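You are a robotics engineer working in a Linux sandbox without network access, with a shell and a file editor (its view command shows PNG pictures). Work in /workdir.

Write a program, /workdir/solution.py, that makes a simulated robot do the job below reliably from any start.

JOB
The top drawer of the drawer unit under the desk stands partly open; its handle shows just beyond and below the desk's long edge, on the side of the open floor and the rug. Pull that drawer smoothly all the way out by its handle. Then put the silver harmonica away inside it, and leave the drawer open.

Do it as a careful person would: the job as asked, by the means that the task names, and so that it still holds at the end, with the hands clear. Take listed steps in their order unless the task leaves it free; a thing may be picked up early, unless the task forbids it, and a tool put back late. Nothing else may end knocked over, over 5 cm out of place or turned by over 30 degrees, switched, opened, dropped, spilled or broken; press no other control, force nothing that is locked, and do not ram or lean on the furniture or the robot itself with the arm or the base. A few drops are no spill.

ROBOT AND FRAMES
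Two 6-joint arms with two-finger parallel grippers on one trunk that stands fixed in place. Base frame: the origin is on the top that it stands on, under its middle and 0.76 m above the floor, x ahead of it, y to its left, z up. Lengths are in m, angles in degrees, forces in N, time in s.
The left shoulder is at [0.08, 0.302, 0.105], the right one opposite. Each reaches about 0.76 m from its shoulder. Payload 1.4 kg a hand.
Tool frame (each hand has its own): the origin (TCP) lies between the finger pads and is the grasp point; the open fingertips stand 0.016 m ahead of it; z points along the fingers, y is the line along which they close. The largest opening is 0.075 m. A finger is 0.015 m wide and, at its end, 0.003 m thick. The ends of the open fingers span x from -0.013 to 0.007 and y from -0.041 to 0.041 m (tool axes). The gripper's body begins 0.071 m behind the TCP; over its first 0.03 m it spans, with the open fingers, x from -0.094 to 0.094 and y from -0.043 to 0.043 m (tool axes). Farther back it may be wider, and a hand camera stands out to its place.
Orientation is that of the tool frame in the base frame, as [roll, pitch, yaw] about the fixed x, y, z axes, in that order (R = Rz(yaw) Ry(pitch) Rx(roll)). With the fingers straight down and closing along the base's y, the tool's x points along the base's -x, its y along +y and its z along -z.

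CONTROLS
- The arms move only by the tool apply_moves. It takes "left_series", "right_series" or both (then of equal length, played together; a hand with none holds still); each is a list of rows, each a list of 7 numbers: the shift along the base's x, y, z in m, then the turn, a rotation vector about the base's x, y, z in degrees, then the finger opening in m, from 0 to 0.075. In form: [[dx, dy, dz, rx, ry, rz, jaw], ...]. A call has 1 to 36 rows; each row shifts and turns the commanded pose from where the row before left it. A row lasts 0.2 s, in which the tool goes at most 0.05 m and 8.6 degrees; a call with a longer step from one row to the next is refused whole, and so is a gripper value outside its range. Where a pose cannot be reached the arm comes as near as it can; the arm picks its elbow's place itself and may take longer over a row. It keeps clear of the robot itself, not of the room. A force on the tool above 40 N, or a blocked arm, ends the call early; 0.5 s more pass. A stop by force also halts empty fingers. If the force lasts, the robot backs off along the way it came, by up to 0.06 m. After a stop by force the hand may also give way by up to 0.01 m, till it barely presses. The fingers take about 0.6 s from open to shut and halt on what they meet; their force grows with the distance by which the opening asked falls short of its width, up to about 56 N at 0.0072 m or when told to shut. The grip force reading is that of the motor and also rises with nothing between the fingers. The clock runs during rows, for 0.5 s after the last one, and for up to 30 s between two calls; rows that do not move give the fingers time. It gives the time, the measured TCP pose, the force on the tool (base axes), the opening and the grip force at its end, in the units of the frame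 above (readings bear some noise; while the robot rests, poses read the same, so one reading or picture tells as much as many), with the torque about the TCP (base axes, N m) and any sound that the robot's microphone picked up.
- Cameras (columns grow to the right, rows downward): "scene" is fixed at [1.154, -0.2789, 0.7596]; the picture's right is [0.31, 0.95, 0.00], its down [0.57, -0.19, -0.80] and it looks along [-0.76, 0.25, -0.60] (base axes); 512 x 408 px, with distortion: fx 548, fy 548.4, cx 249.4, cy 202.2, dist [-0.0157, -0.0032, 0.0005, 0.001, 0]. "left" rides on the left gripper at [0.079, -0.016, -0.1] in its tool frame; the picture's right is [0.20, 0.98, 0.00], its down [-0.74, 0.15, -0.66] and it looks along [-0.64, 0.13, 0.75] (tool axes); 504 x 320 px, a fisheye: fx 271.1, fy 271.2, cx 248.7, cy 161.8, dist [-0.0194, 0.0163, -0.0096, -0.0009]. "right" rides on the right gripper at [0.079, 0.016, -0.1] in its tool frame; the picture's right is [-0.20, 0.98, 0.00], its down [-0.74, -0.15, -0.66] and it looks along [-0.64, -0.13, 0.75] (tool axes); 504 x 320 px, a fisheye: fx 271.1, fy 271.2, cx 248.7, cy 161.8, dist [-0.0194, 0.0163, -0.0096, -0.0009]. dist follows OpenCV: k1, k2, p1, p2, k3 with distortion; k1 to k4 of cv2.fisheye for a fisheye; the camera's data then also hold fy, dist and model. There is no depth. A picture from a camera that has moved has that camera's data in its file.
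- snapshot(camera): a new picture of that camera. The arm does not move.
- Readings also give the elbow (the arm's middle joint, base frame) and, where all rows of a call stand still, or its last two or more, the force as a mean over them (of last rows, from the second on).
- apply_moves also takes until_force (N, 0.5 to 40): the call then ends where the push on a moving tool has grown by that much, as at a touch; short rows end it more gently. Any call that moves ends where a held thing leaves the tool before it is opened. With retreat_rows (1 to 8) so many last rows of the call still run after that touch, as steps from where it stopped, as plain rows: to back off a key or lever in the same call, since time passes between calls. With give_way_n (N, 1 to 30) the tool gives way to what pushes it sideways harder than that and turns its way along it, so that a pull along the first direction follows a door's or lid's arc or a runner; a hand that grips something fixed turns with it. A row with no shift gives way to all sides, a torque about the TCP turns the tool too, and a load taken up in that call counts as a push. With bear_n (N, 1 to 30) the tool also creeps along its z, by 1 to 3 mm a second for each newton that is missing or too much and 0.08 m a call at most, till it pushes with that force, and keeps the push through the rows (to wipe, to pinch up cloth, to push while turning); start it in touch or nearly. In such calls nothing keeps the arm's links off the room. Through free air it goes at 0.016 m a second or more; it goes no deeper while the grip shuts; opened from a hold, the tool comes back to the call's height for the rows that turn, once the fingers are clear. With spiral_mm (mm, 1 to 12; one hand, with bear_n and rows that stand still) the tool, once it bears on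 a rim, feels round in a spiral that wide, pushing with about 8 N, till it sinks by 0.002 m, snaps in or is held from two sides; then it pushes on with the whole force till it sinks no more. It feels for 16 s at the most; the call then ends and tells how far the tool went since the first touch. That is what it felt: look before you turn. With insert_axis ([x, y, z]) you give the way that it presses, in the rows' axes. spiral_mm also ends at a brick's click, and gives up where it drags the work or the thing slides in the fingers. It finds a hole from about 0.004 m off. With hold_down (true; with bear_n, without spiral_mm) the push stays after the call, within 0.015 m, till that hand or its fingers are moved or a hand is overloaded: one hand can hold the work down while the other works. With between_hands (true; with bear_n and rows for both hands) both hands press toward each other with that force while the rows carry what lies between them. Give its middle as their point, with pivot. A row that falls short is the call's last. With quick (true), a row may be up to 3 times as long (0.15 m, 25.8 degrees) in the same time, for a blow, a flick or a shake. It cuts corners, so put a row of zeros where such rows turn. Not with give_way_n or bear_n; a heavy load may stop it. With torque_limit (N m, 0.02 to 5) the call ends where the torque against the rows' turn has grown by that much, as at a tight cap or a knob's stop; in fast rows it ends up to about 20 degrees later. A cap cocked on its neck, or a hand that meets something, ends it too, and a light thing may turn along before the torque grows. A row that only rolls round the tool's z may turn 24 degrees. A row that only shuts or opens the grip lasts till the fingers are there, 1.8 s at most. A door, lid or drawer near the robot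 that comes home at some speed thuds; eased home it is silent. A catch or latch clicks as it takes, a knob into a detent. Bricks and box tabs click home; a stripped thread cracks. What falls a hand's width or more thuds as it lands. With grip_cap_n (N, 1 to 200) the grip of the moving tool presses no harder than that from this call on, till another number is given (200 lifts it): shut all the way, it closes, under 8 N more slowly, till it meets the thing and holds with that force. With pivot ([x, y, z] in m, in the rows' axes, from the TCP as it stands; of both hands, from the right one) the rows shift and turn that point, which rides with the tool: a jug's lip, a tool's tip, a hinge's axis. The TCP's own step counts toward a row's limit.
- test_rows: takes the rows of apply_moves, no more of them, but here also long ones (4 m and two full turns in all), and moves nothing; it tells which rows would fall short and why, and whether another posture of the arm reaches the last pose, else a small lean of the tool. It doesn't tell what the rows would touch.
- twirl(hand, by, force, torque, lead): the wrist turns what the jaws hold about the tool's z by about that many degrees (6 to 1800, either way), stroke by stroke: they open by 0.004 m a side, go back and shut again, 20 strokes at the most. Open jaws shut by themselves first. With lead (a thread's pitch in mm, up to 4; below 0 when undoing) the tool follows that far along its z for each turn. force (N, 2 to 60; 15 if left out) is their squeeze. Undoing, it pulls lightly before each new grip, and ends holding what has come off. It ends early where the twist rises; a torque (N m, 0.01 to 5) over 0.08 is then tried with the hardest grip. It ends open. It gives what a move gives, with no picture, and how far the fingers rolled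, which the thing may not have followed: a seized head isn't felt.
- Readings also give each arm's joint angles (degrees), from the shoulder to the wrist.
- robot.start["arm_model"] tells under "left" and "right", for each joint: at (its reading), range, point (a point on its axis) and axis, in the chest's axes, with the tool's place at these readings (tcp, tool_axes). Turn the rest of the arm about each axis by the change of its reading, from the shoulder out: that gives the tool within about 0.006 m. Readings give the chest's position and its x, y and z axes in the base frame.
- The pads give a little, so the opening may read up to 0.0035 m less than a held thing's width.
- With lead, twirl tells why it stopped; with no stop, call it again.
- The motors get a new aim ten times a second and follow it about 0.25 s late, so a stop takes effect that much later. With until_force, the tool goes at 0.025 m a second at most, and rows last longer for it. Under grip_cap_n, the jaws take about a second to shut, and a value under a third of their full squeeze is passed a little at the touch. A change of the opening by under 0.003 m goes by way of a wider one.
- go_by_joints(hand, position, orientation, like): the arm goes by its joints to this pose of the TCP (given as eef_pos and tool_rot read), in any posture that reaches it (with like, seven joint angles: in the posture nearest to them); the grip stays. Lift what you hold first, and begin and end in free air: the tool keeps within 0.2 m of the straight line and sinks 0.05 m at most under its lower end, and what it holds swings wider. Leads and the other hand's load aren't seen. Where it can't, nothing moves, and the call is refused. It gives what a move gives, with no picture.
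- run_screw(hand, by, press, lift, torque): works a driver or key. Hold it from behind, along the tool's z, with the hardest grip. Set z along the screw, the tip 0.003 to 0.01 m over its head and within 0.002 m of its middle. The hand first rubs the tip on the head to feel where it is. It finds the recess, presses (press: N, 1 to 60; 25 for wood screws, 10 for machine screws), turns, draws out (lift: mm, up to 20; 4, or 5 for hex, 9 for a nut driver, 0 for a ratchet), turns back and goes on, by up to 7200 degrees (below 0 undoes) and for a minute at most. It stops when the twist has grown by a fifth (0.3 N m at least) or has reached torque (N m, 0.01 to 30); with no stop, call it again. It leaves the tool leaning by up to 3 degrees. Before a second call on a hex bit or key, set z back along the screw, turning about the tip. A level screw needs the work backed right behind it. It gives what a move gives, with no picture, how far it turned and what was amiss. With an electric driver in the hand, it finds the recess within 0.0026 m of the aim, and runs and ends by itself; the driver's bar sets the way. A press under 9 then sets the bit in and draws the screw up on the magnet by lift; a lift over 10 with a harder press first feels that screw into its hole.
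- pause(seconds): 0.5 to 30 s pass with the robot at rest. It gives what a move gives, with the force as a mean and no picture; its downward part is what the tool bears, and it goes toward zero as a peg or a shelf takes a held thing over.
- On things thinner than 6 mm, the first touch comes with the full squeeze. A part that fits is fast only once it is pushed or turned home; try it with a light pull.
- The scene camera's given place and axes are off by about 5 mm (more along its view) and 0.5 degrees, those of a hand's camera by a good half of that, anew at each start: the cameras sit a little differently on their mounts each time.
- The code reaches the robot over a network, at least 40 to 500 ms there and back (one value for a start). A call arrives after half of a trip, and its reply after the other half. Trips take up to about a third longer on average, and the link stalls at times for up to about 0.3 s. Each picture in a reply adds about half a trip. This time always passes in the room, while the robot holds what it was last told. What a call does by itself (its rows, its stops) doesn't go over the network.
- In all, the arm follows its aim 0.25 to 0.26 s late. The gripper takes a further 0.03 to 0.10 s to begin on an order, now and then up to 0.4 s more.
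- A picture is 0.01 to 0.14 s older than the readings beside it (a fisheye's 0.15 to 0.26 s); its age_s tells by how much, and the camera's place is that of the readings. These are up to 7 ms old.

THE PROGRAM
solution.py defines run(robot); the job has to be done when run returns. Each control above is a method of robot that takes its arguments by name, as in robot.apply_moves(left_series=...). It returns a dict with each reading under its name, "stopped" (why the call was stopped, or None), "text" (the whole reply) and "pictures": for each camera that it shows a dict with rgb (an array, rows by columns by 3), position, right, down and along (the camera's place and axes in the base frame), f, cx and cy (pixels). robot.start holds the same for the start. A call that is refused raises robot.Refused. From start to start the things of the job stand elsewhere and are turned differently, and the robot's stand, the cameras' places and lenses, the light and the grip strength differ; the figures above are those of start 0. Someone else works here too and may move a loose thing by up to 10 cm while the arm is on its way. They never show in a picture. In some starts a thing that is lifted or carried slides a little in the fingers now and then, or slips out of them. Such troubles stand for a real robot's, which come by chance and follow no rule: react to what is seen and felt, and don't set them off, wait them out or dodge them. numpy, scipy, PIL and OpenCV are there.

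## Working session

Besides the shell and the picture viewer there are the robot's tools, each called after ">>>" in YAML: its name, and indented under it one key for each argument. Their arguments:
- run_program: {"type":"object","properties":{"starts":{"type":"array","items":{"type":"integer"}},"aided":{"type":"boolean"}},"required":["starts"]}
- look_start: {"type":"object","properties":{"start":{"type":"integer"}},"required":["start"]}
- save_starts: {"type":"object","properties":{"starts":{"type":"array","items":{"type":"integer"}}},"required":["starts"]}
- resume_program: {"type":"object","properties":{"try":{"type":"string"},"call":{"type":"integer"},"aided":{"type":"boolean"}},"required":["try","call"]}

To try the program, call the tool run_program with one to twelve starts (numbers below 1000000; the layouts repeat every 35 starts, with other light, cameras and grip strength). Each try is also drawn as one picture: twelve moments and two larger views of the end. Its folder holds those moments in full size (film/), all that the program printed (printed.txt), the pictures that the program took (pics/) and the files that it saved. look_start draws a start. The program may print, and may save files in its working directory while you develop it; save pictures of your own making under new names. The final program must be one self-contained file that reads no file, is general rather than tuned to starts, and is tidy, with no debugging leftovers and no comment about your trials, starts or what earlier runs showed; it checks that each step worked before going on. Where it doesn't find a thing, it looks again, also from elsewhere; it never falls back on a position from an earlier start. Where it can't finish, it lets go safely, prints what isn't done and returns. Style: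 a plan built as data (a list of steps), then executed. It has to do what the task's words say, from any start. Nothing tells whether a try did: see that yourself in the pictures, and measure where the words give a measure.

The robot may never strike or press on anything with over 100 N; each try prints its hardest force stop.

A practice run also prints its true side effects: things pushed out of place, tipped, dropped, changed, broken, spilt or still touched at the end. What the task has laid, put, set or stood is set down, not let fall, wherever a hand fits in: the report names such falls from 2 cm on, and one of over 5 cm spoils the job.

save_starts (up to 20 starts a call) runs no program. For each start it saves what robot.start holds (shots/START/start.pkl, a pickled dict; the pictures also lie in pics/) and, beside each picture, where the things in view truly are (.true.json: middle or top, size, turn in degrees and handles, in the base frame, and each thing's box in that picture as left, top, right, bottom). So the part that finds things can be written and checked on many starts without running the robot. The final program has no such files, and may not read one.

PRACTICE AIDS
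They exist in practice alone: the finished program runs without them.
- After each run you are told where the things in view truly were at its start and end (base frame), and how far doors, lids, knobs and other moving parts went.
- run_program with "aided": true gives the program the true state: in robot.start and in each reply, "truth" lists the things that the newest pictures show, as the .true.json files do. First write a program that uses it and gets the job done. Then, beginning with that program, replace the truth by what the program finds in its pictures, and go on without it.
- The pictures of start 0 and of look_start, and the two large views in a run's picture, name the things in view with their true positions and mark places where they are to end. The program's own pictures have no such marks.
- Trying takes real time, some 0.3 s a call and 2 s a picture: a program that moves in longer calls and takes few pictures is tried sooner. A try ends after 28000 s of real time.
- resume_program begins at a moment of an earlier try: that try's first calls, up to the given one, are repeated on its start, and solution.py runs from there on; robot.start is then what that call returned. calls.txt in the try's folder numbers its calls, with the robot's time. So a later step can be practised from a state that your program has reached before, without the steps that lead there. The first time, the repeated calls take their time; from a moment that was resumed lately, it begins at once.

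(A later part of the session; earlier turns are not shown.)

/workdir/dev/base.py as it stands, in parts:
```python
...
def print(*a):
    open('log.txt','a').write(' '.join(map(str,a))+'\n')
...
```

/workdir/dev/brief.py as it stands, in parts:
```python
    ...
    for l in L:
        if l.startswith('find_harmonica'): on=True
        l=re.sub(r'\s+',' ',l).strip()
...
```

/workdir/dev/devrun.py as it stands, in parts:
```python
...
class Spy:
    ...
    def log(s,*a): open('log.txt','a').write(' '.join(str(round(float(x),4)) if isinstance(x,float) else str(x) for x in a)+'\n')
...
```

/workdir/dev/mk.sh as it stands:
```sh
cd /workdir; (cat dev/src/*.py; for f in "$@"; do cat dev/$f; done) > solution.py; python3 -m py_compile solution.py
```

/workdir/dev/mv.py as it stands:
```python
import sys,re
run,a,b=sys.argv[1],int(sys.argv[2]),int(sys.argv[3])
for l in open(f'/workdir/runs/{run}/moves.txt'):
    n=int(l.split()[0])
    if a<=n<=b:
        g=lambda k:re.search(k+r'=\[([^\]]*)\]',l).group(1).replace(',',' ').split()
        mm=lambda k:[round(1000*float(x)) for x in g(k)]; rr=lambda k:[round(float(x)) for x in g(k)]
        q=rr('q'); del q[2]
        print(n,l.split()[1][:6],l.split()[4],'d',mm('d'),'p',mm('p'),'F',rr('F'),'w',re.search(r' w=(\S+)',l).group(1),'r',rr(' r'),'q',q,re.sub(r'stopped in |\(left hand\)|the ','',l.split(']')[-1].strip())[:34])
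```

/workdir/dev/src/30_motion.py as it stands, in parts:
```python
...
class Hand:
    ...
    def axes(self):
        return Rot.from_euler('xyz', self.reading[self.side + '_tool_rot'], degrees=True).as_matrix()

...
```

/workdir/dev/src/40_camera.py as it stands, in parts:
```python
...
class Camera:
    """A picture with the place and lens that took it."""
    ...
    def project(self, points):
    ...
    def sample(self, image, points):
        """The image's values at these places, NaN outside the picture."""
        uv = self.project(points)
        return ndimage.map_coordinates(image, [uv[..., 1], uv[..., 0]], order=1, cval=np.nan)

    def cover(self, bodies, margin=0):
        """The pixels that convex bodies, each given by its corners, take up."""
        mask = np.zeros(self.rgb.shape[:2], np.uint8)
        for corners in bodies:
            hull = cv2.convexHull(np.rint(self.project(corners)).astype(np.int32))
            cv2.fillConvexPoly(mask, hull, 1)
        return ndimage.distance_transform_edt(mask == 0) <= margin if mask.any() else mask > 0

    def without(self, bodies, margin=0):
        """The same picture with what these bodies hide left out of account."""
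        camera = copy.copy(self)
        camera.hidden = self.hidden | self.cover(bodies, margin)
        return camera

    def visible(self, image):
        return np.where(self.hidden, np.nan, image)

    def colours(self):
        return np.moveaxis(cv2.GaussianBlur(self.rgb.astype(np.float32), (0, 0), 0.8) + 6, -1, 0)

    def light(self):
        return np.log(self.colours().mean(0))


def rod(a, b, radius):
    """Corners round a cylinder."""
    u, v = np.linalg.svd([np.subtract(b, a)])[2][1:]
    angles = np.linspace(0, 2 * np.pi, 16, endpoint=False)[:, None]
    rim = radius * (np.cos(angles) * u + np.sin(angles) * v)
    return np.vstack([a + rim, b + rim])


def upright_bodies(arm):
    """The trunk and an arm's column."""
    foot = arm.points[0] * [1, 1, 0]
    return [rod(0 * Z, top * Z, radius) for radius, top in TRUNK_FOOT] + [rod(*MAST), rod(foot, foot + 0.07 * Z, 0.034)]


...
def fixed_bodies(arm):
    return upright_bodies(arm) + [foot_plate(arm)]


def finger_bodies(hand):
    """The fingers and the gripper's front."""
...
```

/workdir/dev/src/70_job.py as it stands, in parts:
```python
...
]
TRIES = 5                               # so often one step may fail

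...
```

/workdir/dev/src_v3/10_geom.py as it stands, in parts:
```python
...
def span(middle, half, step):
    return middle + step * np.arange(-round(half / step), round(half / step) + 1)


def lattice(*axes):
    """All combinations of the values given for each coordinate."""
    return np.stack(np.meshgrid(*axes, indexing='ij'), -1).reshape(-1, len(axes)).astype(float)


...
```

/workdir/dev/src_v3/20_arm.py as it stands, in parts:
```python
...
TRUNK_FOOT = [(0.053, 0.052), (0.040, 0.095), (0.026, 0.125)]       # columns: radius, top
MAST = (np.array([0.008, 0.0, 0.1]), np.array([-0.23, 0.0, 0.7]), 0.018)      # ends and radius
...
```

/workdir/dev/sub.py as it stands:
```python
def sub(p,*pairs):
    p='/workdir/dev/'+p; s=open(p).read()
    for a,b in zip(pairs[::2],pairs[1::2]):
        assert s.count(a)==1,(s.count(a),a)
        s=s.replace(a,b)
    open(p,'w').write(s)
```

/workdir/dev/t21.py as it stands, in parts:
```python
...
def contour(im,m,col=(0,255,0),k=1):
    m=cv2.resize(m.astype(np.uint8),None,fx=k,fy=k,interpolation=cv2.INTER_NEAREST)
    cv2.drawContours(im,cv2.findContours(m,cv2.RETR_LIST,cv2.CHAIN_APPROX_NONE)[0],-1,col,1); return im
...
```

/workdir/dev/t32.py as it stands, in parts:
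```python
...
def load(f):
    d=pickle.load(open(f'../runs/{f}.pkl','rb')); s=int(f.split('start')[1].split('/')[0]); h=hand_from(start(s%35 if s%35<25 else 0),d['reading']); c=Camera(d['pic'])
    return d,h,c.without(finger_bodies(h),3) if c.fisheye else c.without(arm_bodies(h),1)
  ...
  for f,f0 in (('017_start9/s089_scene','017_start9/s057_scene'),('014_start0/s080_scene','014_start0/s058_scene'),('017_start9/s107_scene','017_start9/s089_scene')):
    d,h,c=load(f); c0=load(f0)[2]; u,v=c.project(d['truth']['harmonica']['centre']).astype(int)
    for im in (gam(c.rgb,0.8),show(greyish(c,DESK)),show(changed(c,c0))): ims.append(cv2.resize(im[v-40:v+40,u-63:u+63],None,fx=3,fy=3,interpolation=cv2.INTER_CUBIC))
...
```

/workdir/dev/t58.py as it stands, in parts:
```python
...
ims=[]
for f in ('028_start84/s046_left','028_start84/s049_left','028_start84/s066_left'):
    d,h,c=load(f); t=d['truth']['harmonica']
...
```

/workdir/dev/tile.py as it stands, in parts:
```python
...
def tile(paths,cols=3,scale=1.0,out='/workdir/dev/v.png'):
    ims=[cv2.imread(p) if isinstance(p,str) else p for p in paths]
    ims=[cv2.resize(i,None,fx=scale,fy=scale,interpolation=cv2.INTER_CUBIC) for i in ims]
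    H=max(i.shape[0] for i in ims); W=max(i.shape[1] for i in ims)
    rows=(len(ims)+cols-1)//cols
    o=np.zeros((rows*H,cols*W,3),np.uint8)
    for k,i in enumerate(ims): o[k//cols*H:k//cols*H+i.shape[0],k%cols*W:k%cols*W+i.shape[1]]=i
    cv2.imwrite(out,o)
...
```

```bash
cd /workdir/dev; cat > t60.py <<'E'
from t32 import *
ims=[]
for f in ('028_start84/s049_left','028_start84/s066_left','028_start83/s047_left'):
  for e in ((0,0,0),(0.0035,-0.002,0)):
    d,h,_=load(f); c=Camera(d['pic']); c.position+=c.axes@np.array(e); c=c.without(finger_bodies(h),3)
    desk=lattice(np.arange(-0.16,0.178-0.025,0.008), span(0.14,0.24,0.008),0)
    cc=c.without(fixed_bodies(h.arm),5)
    red,green,blue=np.log(c.colours())
    v=c.sample(cc.visible(red-green),desk); print(np.isfinite(v).sum(),np.nanpercentile(v,[10,25,50,75,90]))
    im=gam(c.rgb,0.8)
    for b,col in zip(fixed_bodies(h.arm),[(0,255,0),(0,255,0),(0,255,0),(0,0,255),(255,255,0),(255,0,255)]): contour(im,c.cover([b]),col)
    ims.append(im)
tile(ims,2)
E
python3 t60.py
```

```text
409 [0.044  0.1237 0.1886 0.2239 0.2484]
0 [nan nan nan nan nan]
439 [-0.0002  0.1131  0.1818  0.2207  0.2462]
32 [0.1883 0.1919 0.2148 0.2285 0.2424]
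358 [0.1243 0.2149 0.3195 0.3601 0.3985]
379 [0.102  0.2019 0.314  0.3594 0.3982]
numpy/lib/_nanfunctions_impl.py:1406: RuntimeWarning: All-NaN slice encountered
  return _nanquantile_unchecked(
```

View /workdir/dev/v.png

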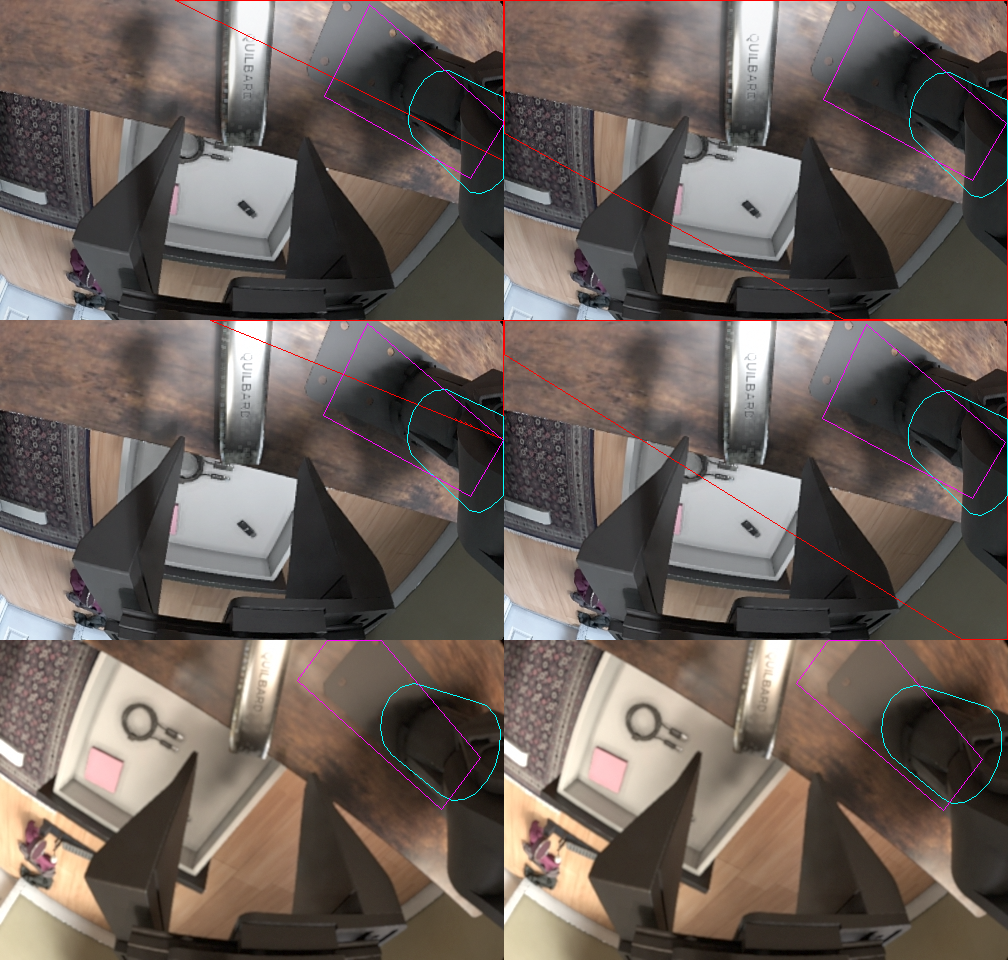

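```bash
cd /workdir/dev; cat > e5.py <<'E'
from sub import sub
sub('src/40_camera.py',
'''        for corners in bodies:
            hull = cv2.convexHull(np.rint(self.project(corners)).astype(np.int32))
            cv2.fillConvexPoly(mask, hull, 1)
''','''        for corners in bodies:
            if ((corners - self.position) @ self.axes[:, 2]).max() > 0:
                cv2.fillConvexPoly(mask, cv2.convexHull(np.rint(self.project(corners)).astype(np.int32)), 1)
''',
'''    """The trunk and an arm's column."""
    foot = arm.points[0] * [1, 1, 0]
    return [rod(0 * Z, top * Z, radius) for radius, top in TRUNK_FOOT] + [rod(*MAST), rod(foot, foot + 0.07 * Z, 0.034)]
''','''    """The trunk and an arm's column. The mast comes in short pieces, as it may pass behind a camera."""
    foot, knots = arm.points[0] * [1, 1, 0], np.linspace(*MAST[:2], 13)
    columns = [rod(0 * Z, top * Z, radius) for radius, top in TRUNK_FOOT] + [rod(foot, foot + 0.07 * Z, 0.034)]
    return columns + [rod(a, b, MAST[2]) for a, b in zip(knots, knots[1:])]
''')
E
python3 e5.py
cat > t61.py <<'E'
from t32 import *
import glob
rng=np.random.default_rng(0)
desk=lattice(np.arange(-0.16,0.178-0.025,0.008), span(0.14,0.24,0.008),0)
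R=[]
for f in sorted(glob.glob('../runs/02[3-8]_*/s*_left.pkl')):
    d,h,c=load(f[8:-4])
    if d['tag'] not in ('hover','pick','find_harmonica'): continue
    cc=c.without(fixed_bodies(h.arm),5)
    v=c.sample(cc.visible(c.light()),desk)
    R.append((np.isfinite(v).sum(),round(c.cover(upright_bodies(h.arm)[4:]).mean(),2),f[8:-4],d['truth']['harmonica']['centre'][2]))
R.sort(); print(len(R)); print(*R[:8],sep='\n'); R.sort(key=lambda r:-r[1]); print(*R[:4],sep='\n')
ims=[]
for r in R[:3]:
    d,h,c=load(r[2]); im=gam(c.rgb,.7); contour(im,c.cover(fixed_bodies(h.arm))); ims.append(im)
tile(ims,3)
E
python3 t61.py
```

```text
153
(np.int64(0), np.float64(0.0), '026_start92/s071_left', -0.256)
(np.int64(0), np.float64(0.0), '026_start92/s075_left', -0.256)
(np.int64(0), np.float64(0.0), '026_start92/s078_left', -0.256)
(np.int64(327), np.float64(0.03), '024_start44/s092_left', 0.011)
(np.int64(332), np.float64(0.02), '024_start44/s063_left', 0.011)
(np.int64(349), np.float64(0.05), '024_start44/s101_left', 0.011)
(np.int64(350), np.float64(0.05), '024_start44/s120_left', 0.011)
(np.int64(352), np.float64(0.05), '024_start44/s072_left', 0.011)
(np.int64(385), np.float64(0.06), '024_start44/s124_left', 0.011)
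(np.int64(570), np.float64(0.06), '024_start44/s097_left', 0.011)
(np.int64(580), np.float64(0.06), '024_start44/s068_left', 0.011)
(np.int64(349), np.float64(0.05), '024_start44/s101_left', 0.011)
```

View /workdir/dev/v.png

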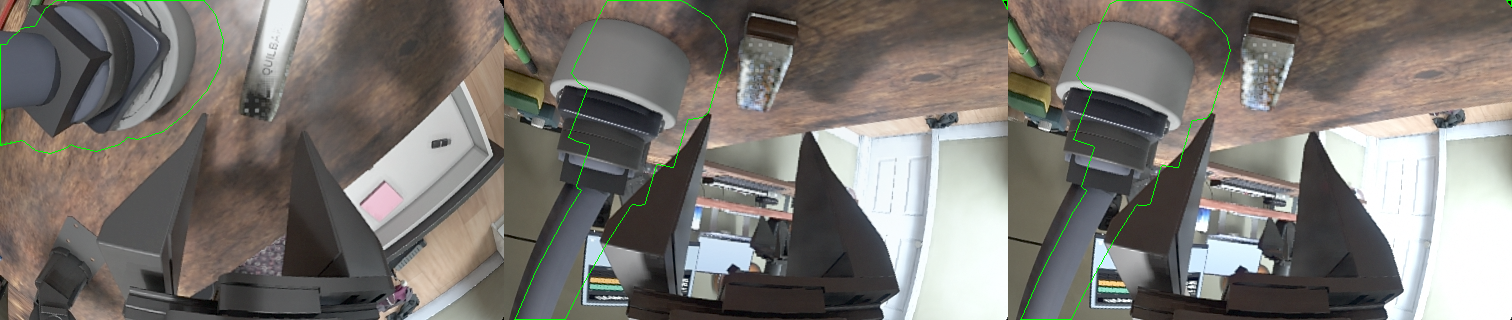

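```bash
cd /workdir; sh dev/mk.sh devrun.py spy.py; cp -r dev/src dev/src_v4; tail -5 solution.py
```

```text
    SPY[0]=Spy(robot)
    try: real_run(SPY[0])
    except Exception: SPY[0].log(traceback.format_exc()[-900:]); print('CRASH')
    SPY[0].log('END',SPY[0].last['time'])
    pickle.dump({k:vars(v) for k,v in JOB[0].room.clutter.items()},open('clutter.pk','wb'))
```

>>> run_program:
  starts: [105,110,111,112,113,114]
  aided: true

```text
start 105: the program ran to its end; ended at 120 s after 61 calls; force stops 0; side effects: none; picture: runs/029_start105/film.png
truly, at the start (base frame, m): top pedestal drawer middle [0.087, 0.22, -0.257], slid to 0.21 (shut 0.0, open 0.455); harmonica middle [0.036, 0.125, 0.011], turned -35.0 degrees; top pedestal drawer inside top [0.027, 0.22, -0.27], turned 90.0 degrees; forward arrow key middle [0.435, -0.614, 0.009], slid to -0.0 (shut 0.0, open 0.002); down arrow key middle [0.453, -0.613, 0.009], slid to -0.0 (shut 0.0, open 0.002); back arrow key middle [0.471, -0.611, 0.009], slid to -0.0 (shut 0.0, open 0.002); menu key middle [0.49, -0.61, 0.009], slid to -0.0 (shut 0.0, open 0.002); second alt key middle [0.51, -0.608, 0.009], slid to -0.0 (shut 0.0, open 0.002); second shift key middle [0.443, -0.632, 0.01], slid to -0.0 (shut 0.0, open 0.002); up arrow key middle [0.468, -0.63, 0.01], slid to -0.0 (shut 0.0, open 0.002); slash key middle [0.487, -0.628, 0.01], slid to -0.0 (shut 0.0, open 0.002); full stop key middle [0.505, -0.627, 0.01], slid to -0.0 (shut 0.0, open 0.002); comma key middle [0.523, -0.626, 0.01], slid to -0.0 (shut 0.0, open 0.002); space key middle [0.57, -0.604, 0.009], slid to -0.0 (shut 0.0, open 0.002); computer mouse middle [0.303, -0.643, 0.023], turned -172.0 degrees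; enter key middle [0.449, -0.65, 0.012], slid to -0.0 (shut 0.0, open 0.002)
truly, at the end (base frame, m): top pedestal drawer middle [0.332, 0.22, -0.257], slid to 0.455 (shut 0.0, open 0.455); harmonica middle [0.316, 0.315, -0.259], turned -47.0 degrees; top pedestal drawer inside top [0.272, 0.22, -0.27], turned 90.0 degrees; forward arrow key middle [0.435, -0.614, 0.009], slid to -0.0 (shut 0.0, open 0.002); down arrow key middle [0.453, -0.613, 0.009], slid to -0.0 (shut 0.0, open 0.002); back arrow key middle [0.471, -0.611, 0.009], slid to -0.0 (shut 0.0, open 0.002); menu key middle [0.49, -0.61, 0.009], slid to -0.0 (shut 0.0, open 0.002); second alt key middle [0.51, -0.608, 0.009], slid to -0.0 (shut 0.0, open 0.002); second shift key middle [0.443, -0.632, 0.01], slid to -0.0 (shut 0.0, open 0.002); up arrow key middle [0.468, -0.63, 0.01], slid to -0.0 (shut 0.0, open 0.002); slash key middle [0.487, -0.628, 0.01], slid to -0.0 (shut 0.0, open 0.002); full stop key middle [0.505, -0.627, 0.01], slid to -0.0 (shut 0.0, open 0.002); comma key middle [0.523, -0.626, 0.01], slid to -0.0 (shut 0.0, open 0.002); space key middle [0.57, -0.604, 0.009], slid to -0.0 (shut 0.0, open 0.002); computer mouse middle [0.303, -0.643, 0.023], turned -172.0 degrees; enter key middle [0.449, -0.65, 0.012], slid to -0.0 (shut 0.0, open 0.002)
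truly, parts that move: top pedestal drawer slides from 0 (shut) to 455 (open) mm: 210 at the start, 210 to 455 on the way, 455 at the end; forward arrow key slides from 0 (shut) to 2 (open) mm: -0 at the start, -0 to -0 on the way, -0 at the end; down arrow key slides from 0 (shut) to 2 (open) mm: -0 at the start, -0 to -0 on the way, -0 at the end; back arrow key slides from 0 (shut) to 2 (open) mm: -0 at the start, -0 to -0 on the way, -0 at the end; menu key slides from 0 (shut) to 2 (open) mm: -0 at the start, -0 to -0 on the way, -0 at the end; second alt key slides from 0 (shut) to 2 (open) mm: -0 at the start, -0 to -0 on the way, -0 at the end; second shift key slides from 0 (shut) to 2 (open) mm: -0 at the start, -0 to -0 on the way, -0 at the end; up arrow key slides from 0 (shut) to 2 (open) mm: -0 at the start, -0 to -0 on the way, -0 at the end
Done: the drawer is all the way out and the harmonica lies in it.

start 110: the program ran to its end; ended at 308 s after 162 calls; force stops 0; side effects: none; picture: runs/029_start110/film.png
truly, at the start (base frame, m): top pedestal drawer middle [0.087, 0.22, -0.257], slid to 0.21 (shut 0.0, open 0.455); harmonica middle [0.019, 0.136, 0.011], turned -124.0 degrees; top pedestal drawer inside top [0.027, 0.22, -0.27], turned 90.0 degrees; forward arrow key middle [0.435, -0.614, 0.009], slid to -0.0 (shut 0.0, open 0.002); down arrow key middle [0.453, -0.613, 0.009], slid to -0.0 (shut 0.0, open 0.002); back arrow key middle [0.471, -0.611, 0.009], slid to -0.0 (shut 0.0, open 0.002); menu key middle [0.49, -0.61, 0.009], slid to -0.0 (shut 0.0, open 0.002); second alt key middle [0.51, -0.608, 0.009], slid to -0.0 (shut 0.0, open 0.002); second shift key middle [0.443, -0.632, 0.01], slid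 to -0.0 (shut 0.0, open 0.002); up arrow key middle [0.468, -0.63, 0.01], slid to -0.0 (shut 0.0, open 0.002); slash key middle [0.487, -0.628, 0.01], slid to -0.0 (shut 0.0, open 0.002); full stop key middle [0.505, -0.627, 0.01], slid to -0.0 (shut 0.0, open 0.002); comma key middle [0.523, -0.626, 0.01], slid to -0.0 (shut 0.0, open 0.002); space key middle [0.57, -0.604, 0.009], slid to -0.0 (shut 0.0, open 0.002); computer mouse middle [0.303, -0.643, 0.023], turned -172.0 degrees; enter key middle [0.449, -0.65, 0.012], slid to -0.0 (shut 0.0, open 0.002)
truly, at the end (base frame, m): top pedestal drawer middle [0.332, 0.22, -0.257], slid to 0.455 (shut 0.0, open 0.455); harmonica middle [0.318, 0.297, -0.259], turned -61.0 degrees; top pedestal drawer inside top [0.272, 0.22, -0.27], turned 90.0 degrees; forward arrow key middle [0.435, -0.614, 0.009], slid to -0.0 (shut 0.0, open 0.002); down arrow key middle [0.453, -0.613, 0.009], slid to -0.0 (shut 0.0, open 0.002); back arrow key middle [0.471, -0.611, 0.009], slid to -0.0 (shut 0.0, open 0.002); menu key middle [0.49, -0.61, 0.009], slid to -0.0 (shut 0.0, open 0.002); second alt key middle [0.51, -0.608, 0.009], slid to -0.0 (shut 0.0, open 0.002); second shift key middle [0.443, -0.632, 0.01], slid to -0.0 (shut 0.0, open 0.002); up arrow key middle [0.468, -0.63, 0.01], slid to -0.0 (shut 0.0, open 0.002); slash key middle [0.487, -0.628, 0.01], slid to -0.0 (shut 0.0, open 0.002); full stop key middle [0.505, -0.627, 0.01], slid to -0.0 (shut 0.0, open 0.002); comma key middle [0.523, -0.626, 0.01], slid to -0.0 (shut 0.0, open 0.002); space key middle [0.57, -0.604, 0.009], slid to -0.0 (shut 0.0, open 0.002); computer mouse middle [0.303, -0.643, 0.023], turned -172.0 degrees; enter key middle [0.449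, -0.65, 0.012], slid to -0.0 (shut 0.0, open 0.002)
truly, parts that move: top pedestal drawer slides from 0 (shut) to 455 (open) mm: 210 at the start, 210 to 455 on the way, 455 at the end; forward arrow key slides from 0 (shut) to 2 (open) mm: -0 at the start, -0 to -0 on the way, -0 at the end; down arrow key slides from 0 (shut) to 2 (open) mm: -0 at the start, -0 to -0 on the way, -0 at the end; back arrow key slides from 0 (shut) to 2 (open) mm: -0 at the start, -0 to -0 on the way, -0 at the end; menu key slides from 0 (shut) to 2 (open) mm: -0 at the start, -0 to -0 on the way, -0 at the end; second alt key slides from 0 (shut) to 2 (open) mm: -0 at the start, -0 to -0 on the way, -0 at the end; second shift key slides from 0 (shut) to 2 (open) mm: -0 at the start, -0 to -0 on the way, -0 at the end; up arrow key slides from 0 (shut) to 2 (open) mm: -0 at the start, -0 to -0 on the way, -0 at the end
Could not carry the harmonica into the drawer: the left arm was stopped (stopped in row 9 (left hand): the held thing left the tool; the commanded pose is now the measured one).
Could not carry the harmonica into the drawer: the left arm was stopped (stopped in row 1 (left hand): the held thing left the tool; the commanded pose is now the measured one).
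Could not pick the harmonica up: it slipped out of the fingers.
Could not pick the harmonica up: it slipped out of the fingers.
Done: the drawer is all the way out and the harmonica lies in it.

start 111: the program ran to its end; ended at 127 s after 67 calls; force stops 0; side effects: none; picture: runs/029_start111/film.png
truly, at the start (base frame, m): top pedestal drawer middle [0.087, 0.22, -0.257], slid to 0.21 (shut 0.0, open 0.455); harmonica middle [0.028, 0.134, 0.011], turned 70.0 degrees; top pedestal drawer inside top [0.027, 0.22, -0.27], turned 90.0 degrees; forward arrow key middle [0.435, -0.614, 0.009], slid to -0.0 (shut 0.0, open 0.002); down arrow key middle [0.453, -0.613, 0.009], slid to -0.0 (shut 0.0, open 0.002); back arrow key middle [0.471, -0.611, 0.009], slid to -0.0 (shut 0.0, open 0.002); menu key middle [0.49, -0.61, 0.009], slid to -0.0 (shut 0.0, open 0.002); second alt key middle [0.51, -0.608, 0.009], slid to -0.0 (shut 0.0, open 0.002); second shift key middle [0.443, -0.632, 0.01], slid to -0.0 (shut 0.0, open 0.002); up arrow key middle [0.468, -0.63, 0.01], slid to -0.0 (shut 0.0, open 0.002); slash key middle [0.487, -0.628, 0.01], slid to -0.0 (shut 0.0, open 0.002); full stop key middle [0.505, -0.627, 0.01], slid to -0.0 (shut 0.0, open 0.002); comma key middle [0.523, -0.626, 0.01], slid to -0.0 (shut 0.0, open 0.002); space key middle [0.57, -0.604, 0.009], slid to -0.0 (shut 0.0, open 0.002); enter key middle [0.449, -0.65, 0.012], slid to -0.0 (shut 0.0, open 0.002); computer mouse middle [0.303, -0.643, 0.023], turned -172.0 degrees
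truly, at the end (base frame, m): top pedestal drawer middle [0.332, 0.22, -0.257], slid to 0.455 (shut 0.0, open 0.455); harmonica middle [0.314, 0.288, -0.259], turned -111.0 degrees; top pedestal drawer inside top [0.272, 0.22, -0.27], turned 90.0 degrees; forward arrow key middle [0.435, -0.614, 0.009], slid to -0.0 (shut 0.0, open 0.002); down arrow key middle [0.453, -0.613, 0.009], slid to -0.0 (shut 0.0, open 0.002); back arrow key middle [0.471, -0.611, 0.009], slid to -0.0 (shut 0.0, open 0.002); menu key middle [0.49, -0.61, 0.009], slid to -0.0 (shut 0.0, open 0.002); second alt key middle [0.51, -0.608, 0.009], slid to -0.0 (shut 0.0, open 0.002); second shift key middle [0.443, -0.632, 0.01], slid to -0.0 (shut 0.0, open 0.002); up arrow key middle [0.468, -0.63, 0.01], slid to -0.0 (shut 0.0, open 0.002); slash key middle [0.487, -0.628, 0.01], slid to -0.0 (shut 0.0, open 0.002); full stop key middle [0.505, -0.627, 0.01], slid to -0.0 (shut 0.0, open 0.002); comma key middle [0.523, -0.626, 0.01], slid to -0.0 (shut 0.0, open 0.002); space key middle [0.57, -0.604, 0.009], slid to -0.0 (shut 0.0, open 0.002); enter key middle [0.449, -0.65, 0.012], slid to -0.0 (shut 0.0, open 0.002); computer mouse middle [0.303, -0.643, 0.023], turned -172.0 degrees
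truly, parts that move: top pedestal drawer slides from 0 (shut) to 455 (open) mm: 210 at the start, 209.6 to 455 on the way, 455 at the end; forward arrow key slides from 0 (shut) to 2 (open) mm: -0 at the start, -0 to -0 on the way, -0 at the end; down arrow key slides from 0 (shut) to 2 (open) mm: -0 at the start, -0 to -0 on the way, -0 at the end; back arrow key slides from 0 (shut) to 2 (open) mm: -0 at the start, -0 to -0 on the way, -0 at the end; menu key slides from 0 (shut) to 2 (open) mm: -0 at the start, -0 to -0 on the way, -0 at the end; second alt key slides from 0 (shut) to 2 (open) mm: -0 at the start, -0 to -0 on the way, -0 at the end; second shift key slides from 0 (shut) to 2 (open) mm: -0 at the start, -0 to -0 on the way, -0 at the end; up arrow key slides from 0 (shut) to 2 (open) mm: -0 at the start, -0 to -0 on the way, -0 at the end
Done: the drawer is all the way out and the harmonica lies in it.

start 112: the program ran to its end; ended at 167 s after 70 calls; force stops 0; side effects: none; picture: runs/029_start112/film.png
truly, at the start (base frame, m): top pedestal drawer middle [0.137, 0.22, -0.257], slid to 0.21 (shut 0.0, open 0.455); harmonica middle [0.058, 0.114, 0.011], turned -84.0 degrees; top pedestal drawer inside top [0.077, 0.22, -0.27], turned 90.0 degrees; forward arrow key middle [0.485, -0.614, 0.009], slid to -0.0 (shut 0.0, open 0.002); down arrow key middle [0.503, -0.613, 0.009], slid to -0.0 (shut 0.0, open 0.002); back arrow key middle [0.521, -0.611, 0.009], slid to -0.0 (shut 0.0, open 0.002); menu key middle [0.54, -0.61, 0.009], slid to -0.0 (shut 0.0, open 0.002); computer mouse middle [0.353, -0.643, 0.023], turned -172.0 degrees; second shift key middle [0.493, -0.632, 0.01], slid to -0.0 (shut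 0.0, open 0.002); second alt key middle [0.56, -0.608, 0.009], slid to -0.0 (shut 0.0, open 0.002); up arrow key middle [0.518, -0.63, 0.01], slid to -0.0 (shut 0.0, open 0.002); slash key middle [0.537, -0.628, 0.01], slid to -0.0 (shut 0.0, open 0.002); mouse button middle [0.365, -0.666, 0.034], slid to -0.0 (shut 0.0, open 0.001); full stop key middle [0.555, -0.627, 0.01], slid to -0.0 (shut 0.0, open 0.002); enter key middle [0.499, -0.65, 0.012], slid to -0.0 (shut 0.0, open 0.002); comma key middle [0.573, -0.626, 0.01], slid to -0.0 (shut 0.0, open 0.002)
truly, at the end (base frame, m): top pedestal drawer middle [0.382, 0.22, -0.257], slid to 0.455 (shut 0.0, open 0.455); harmonica middle [0.345, 0.314, -0.259], turned -28.0 degrees; top pedestal drawer inside top [0.322, 0.22, -0.27], turned 90.0 degrees; forward arrow key middle [0.485, -0.614, 0.009], slid to -0.0 (shut 0.0, open 0.002); down arrow key middle [0.503, -0.613, 0.009], slid to -0.0 (shut 0.0, open 0.002); back arrow key middle [0.521, -0.611, 0.009], slid to -0.0 (shut 0.0, open 0.002); menu key middle [0.54, -0.61, 0.009], slid to -0.0 (shut 0.0, open 0.002); computer mouse middle [0.353, -0.643, 0.023], turned -172.0 degrees; second shift key middle [0.493, -0.632, 0.01], slid to -0.0 (shut 0.0, open 0.002); second alt key middle [0.56, -0.608, 0.009], slid to -0.0 (shut 0.0, open 0.002); up arrow key middle [0.518, -0.63, 0.01], slid to -0.0 (shut 0.0, open 0.002); slash key middle [0.537, -0.628, 0.01], slid to -0.0 (shut 0.0, open 0.002); mouse button middle [0.365, -0.666, 0.034], slid to -0.0 (shut 0.0, open 0.001); full stop key middle [0.555, -0.627, 0.01], slid to -0.0 (shut 0.0, open 0.002); enter key middle [0.499, -0.65, 0.012], slid to -0.0 (shut 0.0, open 0.002); comma key middle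 [0.573, -0.626, 0.01], slid to -0.0 (shut 0.0, open 0.002)
truly, parts that move: top pedestal drawer slides from 0 (shut) to 455 (open) mm: 210 at the start, 210 to 455 on the way, 455 at the end; forward arrow key slides from 0 (shut) to 2 (open) mm: -0 at the start, -0 to -0 on the way, -0 at the end; down arrow key slides from 0 (shut) to 2 (open) mm: -0 at the start, -0 to -0 on the way, -0 at the end; back arrow key slides from 0 (shut) to 2 (open) mm: -0 at the start, -0 to -0 on the way, -0 at the end; menu key slides from 0 (shut) to 2 (open) mm: -0 at the start, -0 to -0 on the way, -0 at the end; second shift key slides from 0 (shut) to 2 (open) mm: -0 at the start, -0 to -0 on the way, -0 at the end; second alt key slides from 0 (shut) to 2 (open) mm: -0 at the start, -0 to -0 on the way, -0 at the end; up arrow key slides from 0 (shut) to 2 (open) mm: -0 at the start, -0 to -0 on the way, -0 at the end
Could not reach over the harmonica: it is not where it was seen before.
Done: the drawer is all the way out and the harmonica lies in it.

start 113: the program ran to its end; ended at 138 s after 68 calls; force stops 0; side effects: none; picture: runs/029_start113/film.png
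truly, at the start (base frame, m): top pedestal drawer middle [0.087, 0.17, -0.257], slid to 0.21 (shut 0.0, open 0.455); harmonica middle [-0.057, 0.254, 0.011], turned -147.0 degrees; top pedestal drawer inside top [0.027, 0.17, -0.27], turned 90.0 degrees; memory stick middle [0.178, 0.257, -0.266], turned 145.0 degrees; sticky notes middle [0.192, 0.07, -0.265], turned 96.0 degrees; drive pedal middle [-0.18, 0.265, 0.018], turned 90.0 degrees; echo pedal middle [-0.18, 0.385, 0.018], turned 90.0 degrees
truly, at the end (base frame, m): top pedestal drawer middle [0.332, 0.17, -0.257], slid to 0.455 (shut 0.0, open 0.455); harmonica middle [0.26, 0.262, -0.259], turned -17.0 degrees; top pedestal drawer inside top [0.272, 0.17, -0.27], turned 90.0 degrees; echo pedal footswitch middle [-0.144, 0.385, 0.046], slid to -0.0 (shut 0.0, open 0.002)
truly, parts that move: top pedestal drawer slides from 0 (shut) to 455 (open) mm: 210 at the start, 210 to 455 on the way, 455 at the end; second alt key slides from 0 (shut) to 2 (open) mm: -0 at the start, -0 to -0 on the way, -0 at the end; menu key slides from 0 (shut) to 2 (open) mm: -0 at the start, -0 to -0 on the way, -0 at the end; back arrow key slides from 0 (shut) to 2 (open) mm: -0 at the start, -0 to -0 on the way, -0 at the end; space key slides from 0 (shut) to 2 (open) mm: -0 at the start, -0 to -0 on the way, -0 at the end; down arrow key slides from 0 (shut) to 2 (open) mm: -0 at the start, -0 to -0 on the way, -0 at the end; forward arrow key slides from 0 (shut) to 2 (open) mm: -0 at the start, -0 to -0 on the way, -0 at the end; alt key slides from 0 (shut) to 2 (open) mm: -0 at the start, -0 to -0 on the way, -0 at the end
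Done: the drawer is all the way out and the harmonica lies in it.

start 114: the program ran to its end; ended at 126 s after 65 calls; force stops 0; side effects: none; picture: runs/029_start114/film.png
truly, at the start (base frame, m): top pedestal drawer middle [0.137, 0.12, -0.257], slid to 0.21 (shut 0.0, open 0.455); harmonica middle [0.11, 0.131, 0.011], turned 122.0 degrees; top pedestal drawer inside top [0.077, 0.12, -0.27], turned 90.0 degrees; forward arrow key middle [0.485, -0.714, 0.009], slid to -0.0 (shut 0.0, open 0.002); down arrow key middle [0.503, -0.713, 0.009], slid to -0.0 (shut 0.0, open 0.002); back arrow key middle [0.521, -0.711, 0.009], slid to -0.0 (shut 0.0, open 0.002)
truly, at the end (base frame, m): top pedestal drawer middle [0.382, 0.12, -0.257], slid to 0.455 (shut 0.0, open 0.455); harmonica middle [0.343, 0.194, -0.259], turned -178.0 degrees; top pedestal drawer inside top [0.322, 0.12, -0.27], turned 90.0 degrees; wireless headphones middle [-0.165, 0.57, 0.037], turned 100.0 degrees; echo pedal middle [-0.13, 0.335, 0.018], turned 90.0 degrees; forward arrow key middle [0.485, -0.714, 0.009], slid to -0.0 (shut 0.0, open 0.002); down arrow key middle [0.503, -0.713, 0.009], slid to -0.0 (shut 0.0, open 0.002); back arrow key middle [0.521, -0.711, 0.009], slid to -0.0 (shut 0.0, open 0.002)
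truly, parts that move: top pedestal drawer slides from 0 (shut) to 455 (open) mm: 210 at the start, 210 to 455 on the way, 455 at the end; forward arrow key slides from 0 (shut) to 2 (open) mm: -0 at the start, -0 to -0 on the way, -0 at the end; down arrow key slides from 0 (shut) to 2 (open) mm: -0 at the start, -0 to -0 on the way, -0 at the end; back arrow key slides from 0 (shut) to 2 (open) mm: -0 at the start, -0 to -0 on the way, -0 at the end; echo mix knob turns from 0 (shut) to 270 (open) degrees: 135 at the start, 135 to 135 on the way, 135 at the end; drive gain knob turns from 0 (shut) to 270 (open) degrees: 135 at the start, 135 to 135 on the way, 135 at the end; drive tone knob turns from 0 (shut) to 270 (open) degrees: 135 at the start, 135 to 135 on the way, 135 at the end
Done: the drawer is all the way out and the harmonica lies in it.
```

```bash
cd /workdir; python3 dev/brief.py 029 | sed -n 2,9p | cut -c1-1100; python3 dev/t48.py 2>&1 | tail -5; cat dev/t48.py
```

```text
029_start110 : draw 237 False; F 1 0.91; F 0 0.89; draw 20 True; draw -1 True; F 1 0.92; <find_harmonica 36>; scene 39 err [4 -3] -1 sc 2.54 @[0.019, 0.136] -124.0; <hover 39>; G [180 -16 -33 -7 -0.01 3.5 0.015] gap [17]; fish 44 err [-11 -2] 1 sc 2.86 @[0.069, 0.105] -122.0; G [180 -8 -33 -7 0 3.5 0.015] gap [32]; fish 49 err [-10 -5] 1 sc 2.81; <pick 50>; fish 52 err [-11 -10] 0 sc 2.6; td [0 -1 5]; w 0.0279; <carry 57>; best_spot [-240 75 -26] 225.0; STOP 59 LEFT TOOL
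   TROUBLE the left arm was stopped (LEFT TOOL; <find_harmonica 62>; scene 65 err [2 -2] -3 sc 2.64 @[0.077, 0.131] -136.0; scene 65 err [5 -4] 0 sc 2.66; scene 65 z -0.27 err [243 47] 80 sc 1.18; <hover 65>; G [180 0 -11 0 0 -5.5 0.015] gap [27]; fish 70 err [-13 -10] 1 sc 3.05; G [180 0 -11 0 0.01 -5.5 0.015] gap [23]; fish 74 err [-14 -11] 1 sc 3.27; <pick 75>; fish 77 err [-15 -8] -1 sc 3.23; td [-2 0 0]; w 0.0286; <carry 82>; best_spot [-255 75 -26] 120.0; STOP 84 LEFT TOOL
   TROUBLE the left arm was stopped (LEFT TOOL; <find_harmonica 87>; scene 90 err [3 -2] -3 sc 2.57 @[0.082, 0.132] -136.0; scene 90 err [3 -2] -3 sc 2.63; scene 90 z -0.27 err [238 46] 80 sc 1.18; <hover 90>; G [180 0 -11 0 0 -5.5 0.015] gap [28]; fish 95 err [-12 -10] 1 sc 2.97; G [180 0 -11 0 0.01 -5.5 0.015] gap [27]; fish 99 err [-12 -11] 2 sc 3.32; <pick 100>; fish 102 err [-13 -10] 3 sc 3.27; td [1 0 0]; STOP 107 LEFT TOOL
   TROUBLE it slipped out of the fingers; <find_harmonica 110>; scene 113 err [1 -2] -3 sc 2.48 @[0.088, 0.129] -135.0; scene 113 err [2 -2] -2 sc 2.53; scene 113 z -0.27 err [232 49] 79 sc 1.18; <hover 113>; G [180 0 -11 0 0 -5.5 0.015] gap [30]; fish 118 err [-13 -10] 1 sc 3.16; G [180 0 -11 0 0 -5.5 0.015] gap [21]; fish 122 err [-13 -10] 1 sc 3.27; <pick 123>; fish 125 err [-13 -8] 1 sc 3.34; td [1 0 0]; STOP 130 LEFT TOOL
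   TROUBLE it slipped out of the fingers; <find_harmonica 133>; scene 136 err [4 -2] 0 sc 2.37 @[0.098, 0.122] -127.0; scene 136 err [4 -4] 0 sc 2.5; scene 136 z -0.27 err [222 56] 71 sc 1.18; <hover 136>; G [180 0 0 0 0 0 0.015] gap [24]; fish 141 err [-10 -8] 3 sc 3.03; G [180 0 0 0 0.01 0 0.015] gap [21]; fish 145 err [-10 -8] 3 sc 3.13; <pick 146>; fish 148 err [-11 -6] 2 sc 3.19; td [-1 0 -1]; w 0.0276; <carry 153>; best_spot [-255 75 -26] 120.0; w 0.0276; <set_down 156>; td [-2 2 1]; w 0.0276; <check 159>; scene 162 z -0.27 err [4 -4] -1 sc 3.05 @[0.318, 0.297, -0.259] -61.0; END 307.9
029_start111 : draw 240 False; F -4 0.98; F -5 0.92; draw 19 True; draw -4 True; F -4 0.98; <find_harmonica 36>; scene 39 err [1 -3] -5 sc 2.15 @[0.028, 0.134] 70.0; <hover 39>; G [180 -24 -33 -7 -0.01 3.5 0.015] gap [17]; fish 43 err [-9 -26] -8 sc 2.6; G [180 -16 -33 -14 0.02 3.5 0.015] gap [23]; fish 48 err [-7 -23] -9 sc 2.6; <pick 49>; fish 51 err [-11 -26] -11 sc 2.56; td [-1 1 6]; w 0.0288; <carry 56>; best_spot [-255 75 -26] 240.0; w 0.0288; <set_down 60>; td [2 1 12]; w 0.0282; <check 64>; scene 67 z -0.27 err [-2 -4] -3 sc 2.8 @[0.314, 0.288, -0.259] -111.0; END 126.5
029_start112 : draw 185 False; F -4 0.93; F -4 0.93; draw 71 True; draw -2 True; F -3 0.96; <find_harmonica 36>; scene 39 err [1 -1] -5 sc 2.47 @[0.058, 0.114] -84.0; <hover 39>; G [180 24 -33 0 -0.01 3.5 0.015] gap [19]; fish 43 err [-47 29] 85 sc 0.95 @[0.136, 0.135] -81.0
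   TROUBLE it is not where it was seen before; <find_harmonica 45>; scene 48 err [-2 3] -1 sc 2.54; scene 48 err [1 2] -5 sc 2.48; scene 48 z -0.27 err [229 43] 22 sc 1.18; <hover 48>; G [180 0 11 0 0 5.5 0.015] gap [35]; fish 53 err [4 1] -2 sc 2.75; <pick 54>; fish 56 err [5 1] -2 sc 2.87; td [0 1 1]; w 0.0273; <carry 61>; best_spot [-270 90 -26] 150.0; w 0.0273; <set_down 64>; td [-6 3 3]; w 0.0273; <check 67>; scene 70 z -0.27 err [-5 -3] 0 sc 2.78 @[0.345, 0.314, -0.259] -28.0; END 165.6
029_start110 180 0 0 0 0.01 0 0.015 [27.6, 27.6, 27.6, 27.6]
029_start111 180 -16 -33 -14 0.02 3.5 0.015 [29.2, 28.8, 28.8, 28.8]
029_start112 180 0 11 0 0 5.5 0.015 [27.3, 27.3, 27.3, 27.3]
029_start113 180 0 22 0 0 -9 0.015 [27.5, 27.5, 27.5, 27.5]
029_start114 180 0 11 0 0 5.5 0.015 [27.6, 27.6, 27.5, 27.5]
import glob,re
for d in sorted(glob.glob('runs/0[12][0-9]_*/')):
    if int(d[5:8])<14: continue
    try: L=open(d+'log.txt').read().split('\n'); M=open(d+'moves.txt').read().split('\n')
    except: continue
    g=None; gs={}
    for l in L:
        if 'ranked_grasps' in l and '[' in l: g=re.sub(r'\s+',' ',l[l.index('[')+1:l.index(']')]).replace('. ',' ')
        if l.startswith('pick '): gs[int(l.split()[1])]=g
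    for n0,g in gs.items():
        ms=[m for m in M if m and int(m.split()[0])>n0]
        out=[];on=False
        for m in ms:
            tag=m.split()[1]
            if tag not in('pick','carry','set_down'): break
            w=float(re.search(r' w=([\d.]+)',m).group(1)); gf=float(re.search(r' g=([-\d.]+)',m).group(1))
            if gf>8: on=True
            if on: out.append(round(w*1000,1))
            if 'left the tool' in m: out.append('SLIP '+tag+' z=%s'%re.search(r'p=\[.*?, .*?, (.*?)\]',m).group(1)); break
        if out: print(d[5:-1],g,out[:4] if 'SLIP' not in str(out[-1]) else out)
```

```bash
cd /workdir; python3 dev/t48.py | grep SLIP | cut -c1-130; python3 dev/t48.py | grep -vc SLIP; python3 dev/mv.py 029_start110 52 60; python3 dev/mv.py 029_start110 103 108
```

```text
014_start0 180 0 0 0 0 0. [27.5, 0.0, 'SLIP pick z=0.0625']
014_start0 180 0 0 0 0 0. [27.6, 0.0, 'SLIP pick z=0.0636']
018_start0 180 0 0 0 0 0. [27.6, 27.6, 27.6, 0.0, 'SLIP carry z=-0.1436']
018_start8 180 8 22 -7 0 11. [28.4, 0.4, 'SLIP pick z=0.0657']
021_start24  0 -8 44 7 0.04 22 0.015 [27.8, 22.0, 0.2, 'SLIP carry z=0.0677']
021_start24  0 0 22 0 0.03 11 0.015 [27.4, 0.0, 'SLIP pick z=0.0665']
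021_start7 180 16 0 -7 0.01 0 0.015 [28.3, 28.3, 0.1, 'SLIP carry z=0.0693']
022_start1  0 0 22 0 0 -9 0.015 [27.6, 27.6, 0.1, 'SLIP carry z=0.0579']
022_start21  0 0 -11 0 0 -5.5 0.015 [27.5, 27.5, 0.2, 'SLIP carry z=0.0684']
024_start47  0 0 0 -7 0 0 0.015 [28.3, 0.0, 'SLIP pick z=0.0643']
025_start40 180 -16 -33 -14 0.01 3.5 0.01 [29.8, 28.7, 4.4, 'SLIP carry z=0.085']
025_start40 180 0 -22 -7 -0.02 -11 0.015 [28.8, 0.0, 'SLIP pick z=0.0664']
025_start44 180 0 -22 -7 0.01 -11 0.015 [27.8, 2.5, 'SLIP pick z=0.0662']
025_start58 180 8 -22 0 0.01 -11 0.015 [27.4, 0.8, 'SLIP pick z=0.0644']
027_start79 180 8 -33 0 0.02 3.5 0.015 [27.7, 27.7, 0.1, 'SLIP carry z=0.0672']
028_start83 180 24 -33 14 0 3.5 0.015 [20.6, 20.6, 0.0, 'SLIP carry z=0.0617']
028_start83 180 0 22 0 -0.02 11 0.015 [27.6, 0.0, 'SLIP pick z=0.0656']
029_start110 180 -8 -33 -7 0 3.5 0.015 [27.9, 27.9, 0.0, 'SLIP carry z=0.0678']
029_start110 180 0 -11 0 0.01 -5.5 0.015 [27.7, 28.6, 0.0, 'SLIP carry z=0.065']
029_start110 180 0 -11 0 0.01 -5.5 0.015 [27.7, 0.0, 'SLIP pick z=0.0638']
029_start110 180 0 -11 0 0 -5.5 0.015 [27.4, 0.0, 'SLIP pick z=0.0654']
64
53 pick n=3 d [-2, -3, -4] p [64, 101, 56] F [0, -2, 1] w 0.0616 r [-173, 33, 50] q [73, -23, 140, 50, 59, -56] 
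54 pick n=17 d [1, 0, -49] p [64, 100, 27] F [0, 1, 1] w 0.0616 r [-173, 33, 50] q [72, -20, 145, 42, 58, -56] row 13 : force on tool changed
55 pick n=3 d [0, 0, 2] p [65, 98, 29] F [-1, 1, -1] w 0.0616 r [-173, 33, 50] q [73, -20, 145, 42, 58, -56] 
56 pick n=3 d [0, 0, 0] p [65, 99, 29] F [-1, 2, 0] w 0.0279 r [-174, 33, 50] q [72, -20, 145, 43, 58, -56] 
57 pick n=6 d [-1, -2, 38] p [63, 98, 65] F [0, 0, -1] w 0.0279 r [-173, 33, 49] q [73, -23, 138, 52, 58, -56] 
59 carry n=20 d [130, 77, 5] p [120, 154, 68] F [0, 0, 0] w 0.0 r [-174, 10, 68] q [67, -20, 133, 64, 79, -45] row 9 : held thing left tool;
103 pick n=3 d [0, 1, -4] p [82, 135, 54] F [-1, 2, 0] w 0.0581 r [180, 11, 48] q [86, -23, 138, 57, 82, -46] 
104 pick n=17 d [-3, -2, -50] p [80, 133, 20] F [2, -1, 3] w 0.058 r [180, 11, 48] q [86, -20, 144, 48, 82, -46] row 14 : force on tool changed
105 pick n=3 d [0, 0, 2] p [80, 133, 22] F [0, 2, -1] w 0.0583 r [180, 11, 48] q [86, -20, 144, 48, 82, -46] 
106 pick n=3 d [0, 0, 0] p [80, 133, 22] F [0, 1, -1] w 0.0277 r [180, 11, 48] q [86, -21, 144, 49, 82, -46] 
107 pick n=7 d [3, 3, 42] p [83, 136, 64] F [0, -1, 2] w 0.0 r [180, 11, 48] q [85, -24, 136, 60, 82, -46] row 7 : held thing left tool;
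```

```bash
cd /workdir/dev; sed -i 's/^TRIES = 5 /TRIES = 8 /' src/70_job.py; sh mk.sh; cd ..; python3 - <<'E'
import ast,re,collections
src=open('solution.py').read(); t=ast.parse(src)
words=collections.Counter(re.findall(r'[A-Za-z_][A-Za-z_0-9]*',src))
defs=set()
for n in ast.walk(t):
    if isinstance(n,(ast.FunctionDef,ast.ClassDef)): defs.add(n.name)
    if isinstance(n,ast.Name) and isinstance(n.ctx,ast.Store): defs.add(n.id)
    if isinstance(n,ast.Attribute) and isinstance(n.ctx,ast.Store): defs.add(n.attr)
    if isinstance(n,ast.arg): defs.add(n.arg)
    if isinstance(n,ast.alias): defs.add(n.asname or n.name)
print('once:',[d for d in defs if words[d]<2])
for f in ast.walk(t):
    if isinstance(f,ast.FunctionDef):
        st={n.id for n in ast.walk(f) if isinstance(n,ast.Name) and isinstance(n.ctx,ast.Store)}|{a.arg for a in f.args.args}
        ld={n.id for n in ast.walk(f) if isinstance(n,ast.Name) and isinstance(n.ctx,ast.Load)}
        if st-ld-{'_','self'}: print(f.name,st-ld)
L=src.split('\n')
for i,l in enumerate(L):
    if len(l)>120: print(i+1,len(l),l.strip()[:70])
    if l.startswith('# -----') and not (L[i-1]=='' and L[i-2]=='' and L[i-3]!=''): print('blank',i+1,l[-20:])
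E
```

```text
once: ['BAR_HALF', 'run']
160 122 step = np.degrees(np.linalg.solve(J @ np.swapaxes(J, -1, -2) + 2e-5 * 
blank 201 ------ moving a hand
298 122 """Goes to a pose round the robot's body and what is known of the room
474 131 faults = [grasp.skew / 9, grasp.side / 6, np.maximum(grasp.lean / 26, 
475 127 (FULL_PLAY - grasp.play) / 0.003, np.maximum(outermost - 0.034, 0) / 0
480 126 """The best grasps. The readings are off differently in each posture, 
500 125 """Places of the TCP from over the drawer's middle line, at a level, d
515 122 cost += np.where(reached & (q[:, 2] > 30), crowding.sum(1) + (np.maxim
blank 522 ------------ cameras
713 132 cues = [Cue(red, [lattice(edge - side * width, along, FRONT_TOP), latt
880 124 """Lowers the hand until it touches, between so much above a target an
1016 121 """Checks in a scene picture that the drawer is at its stop, and shift
1059 125 self.room.clutter['desk'] = Clutter(camera, things, (-0.32, -0.15, 0),
```

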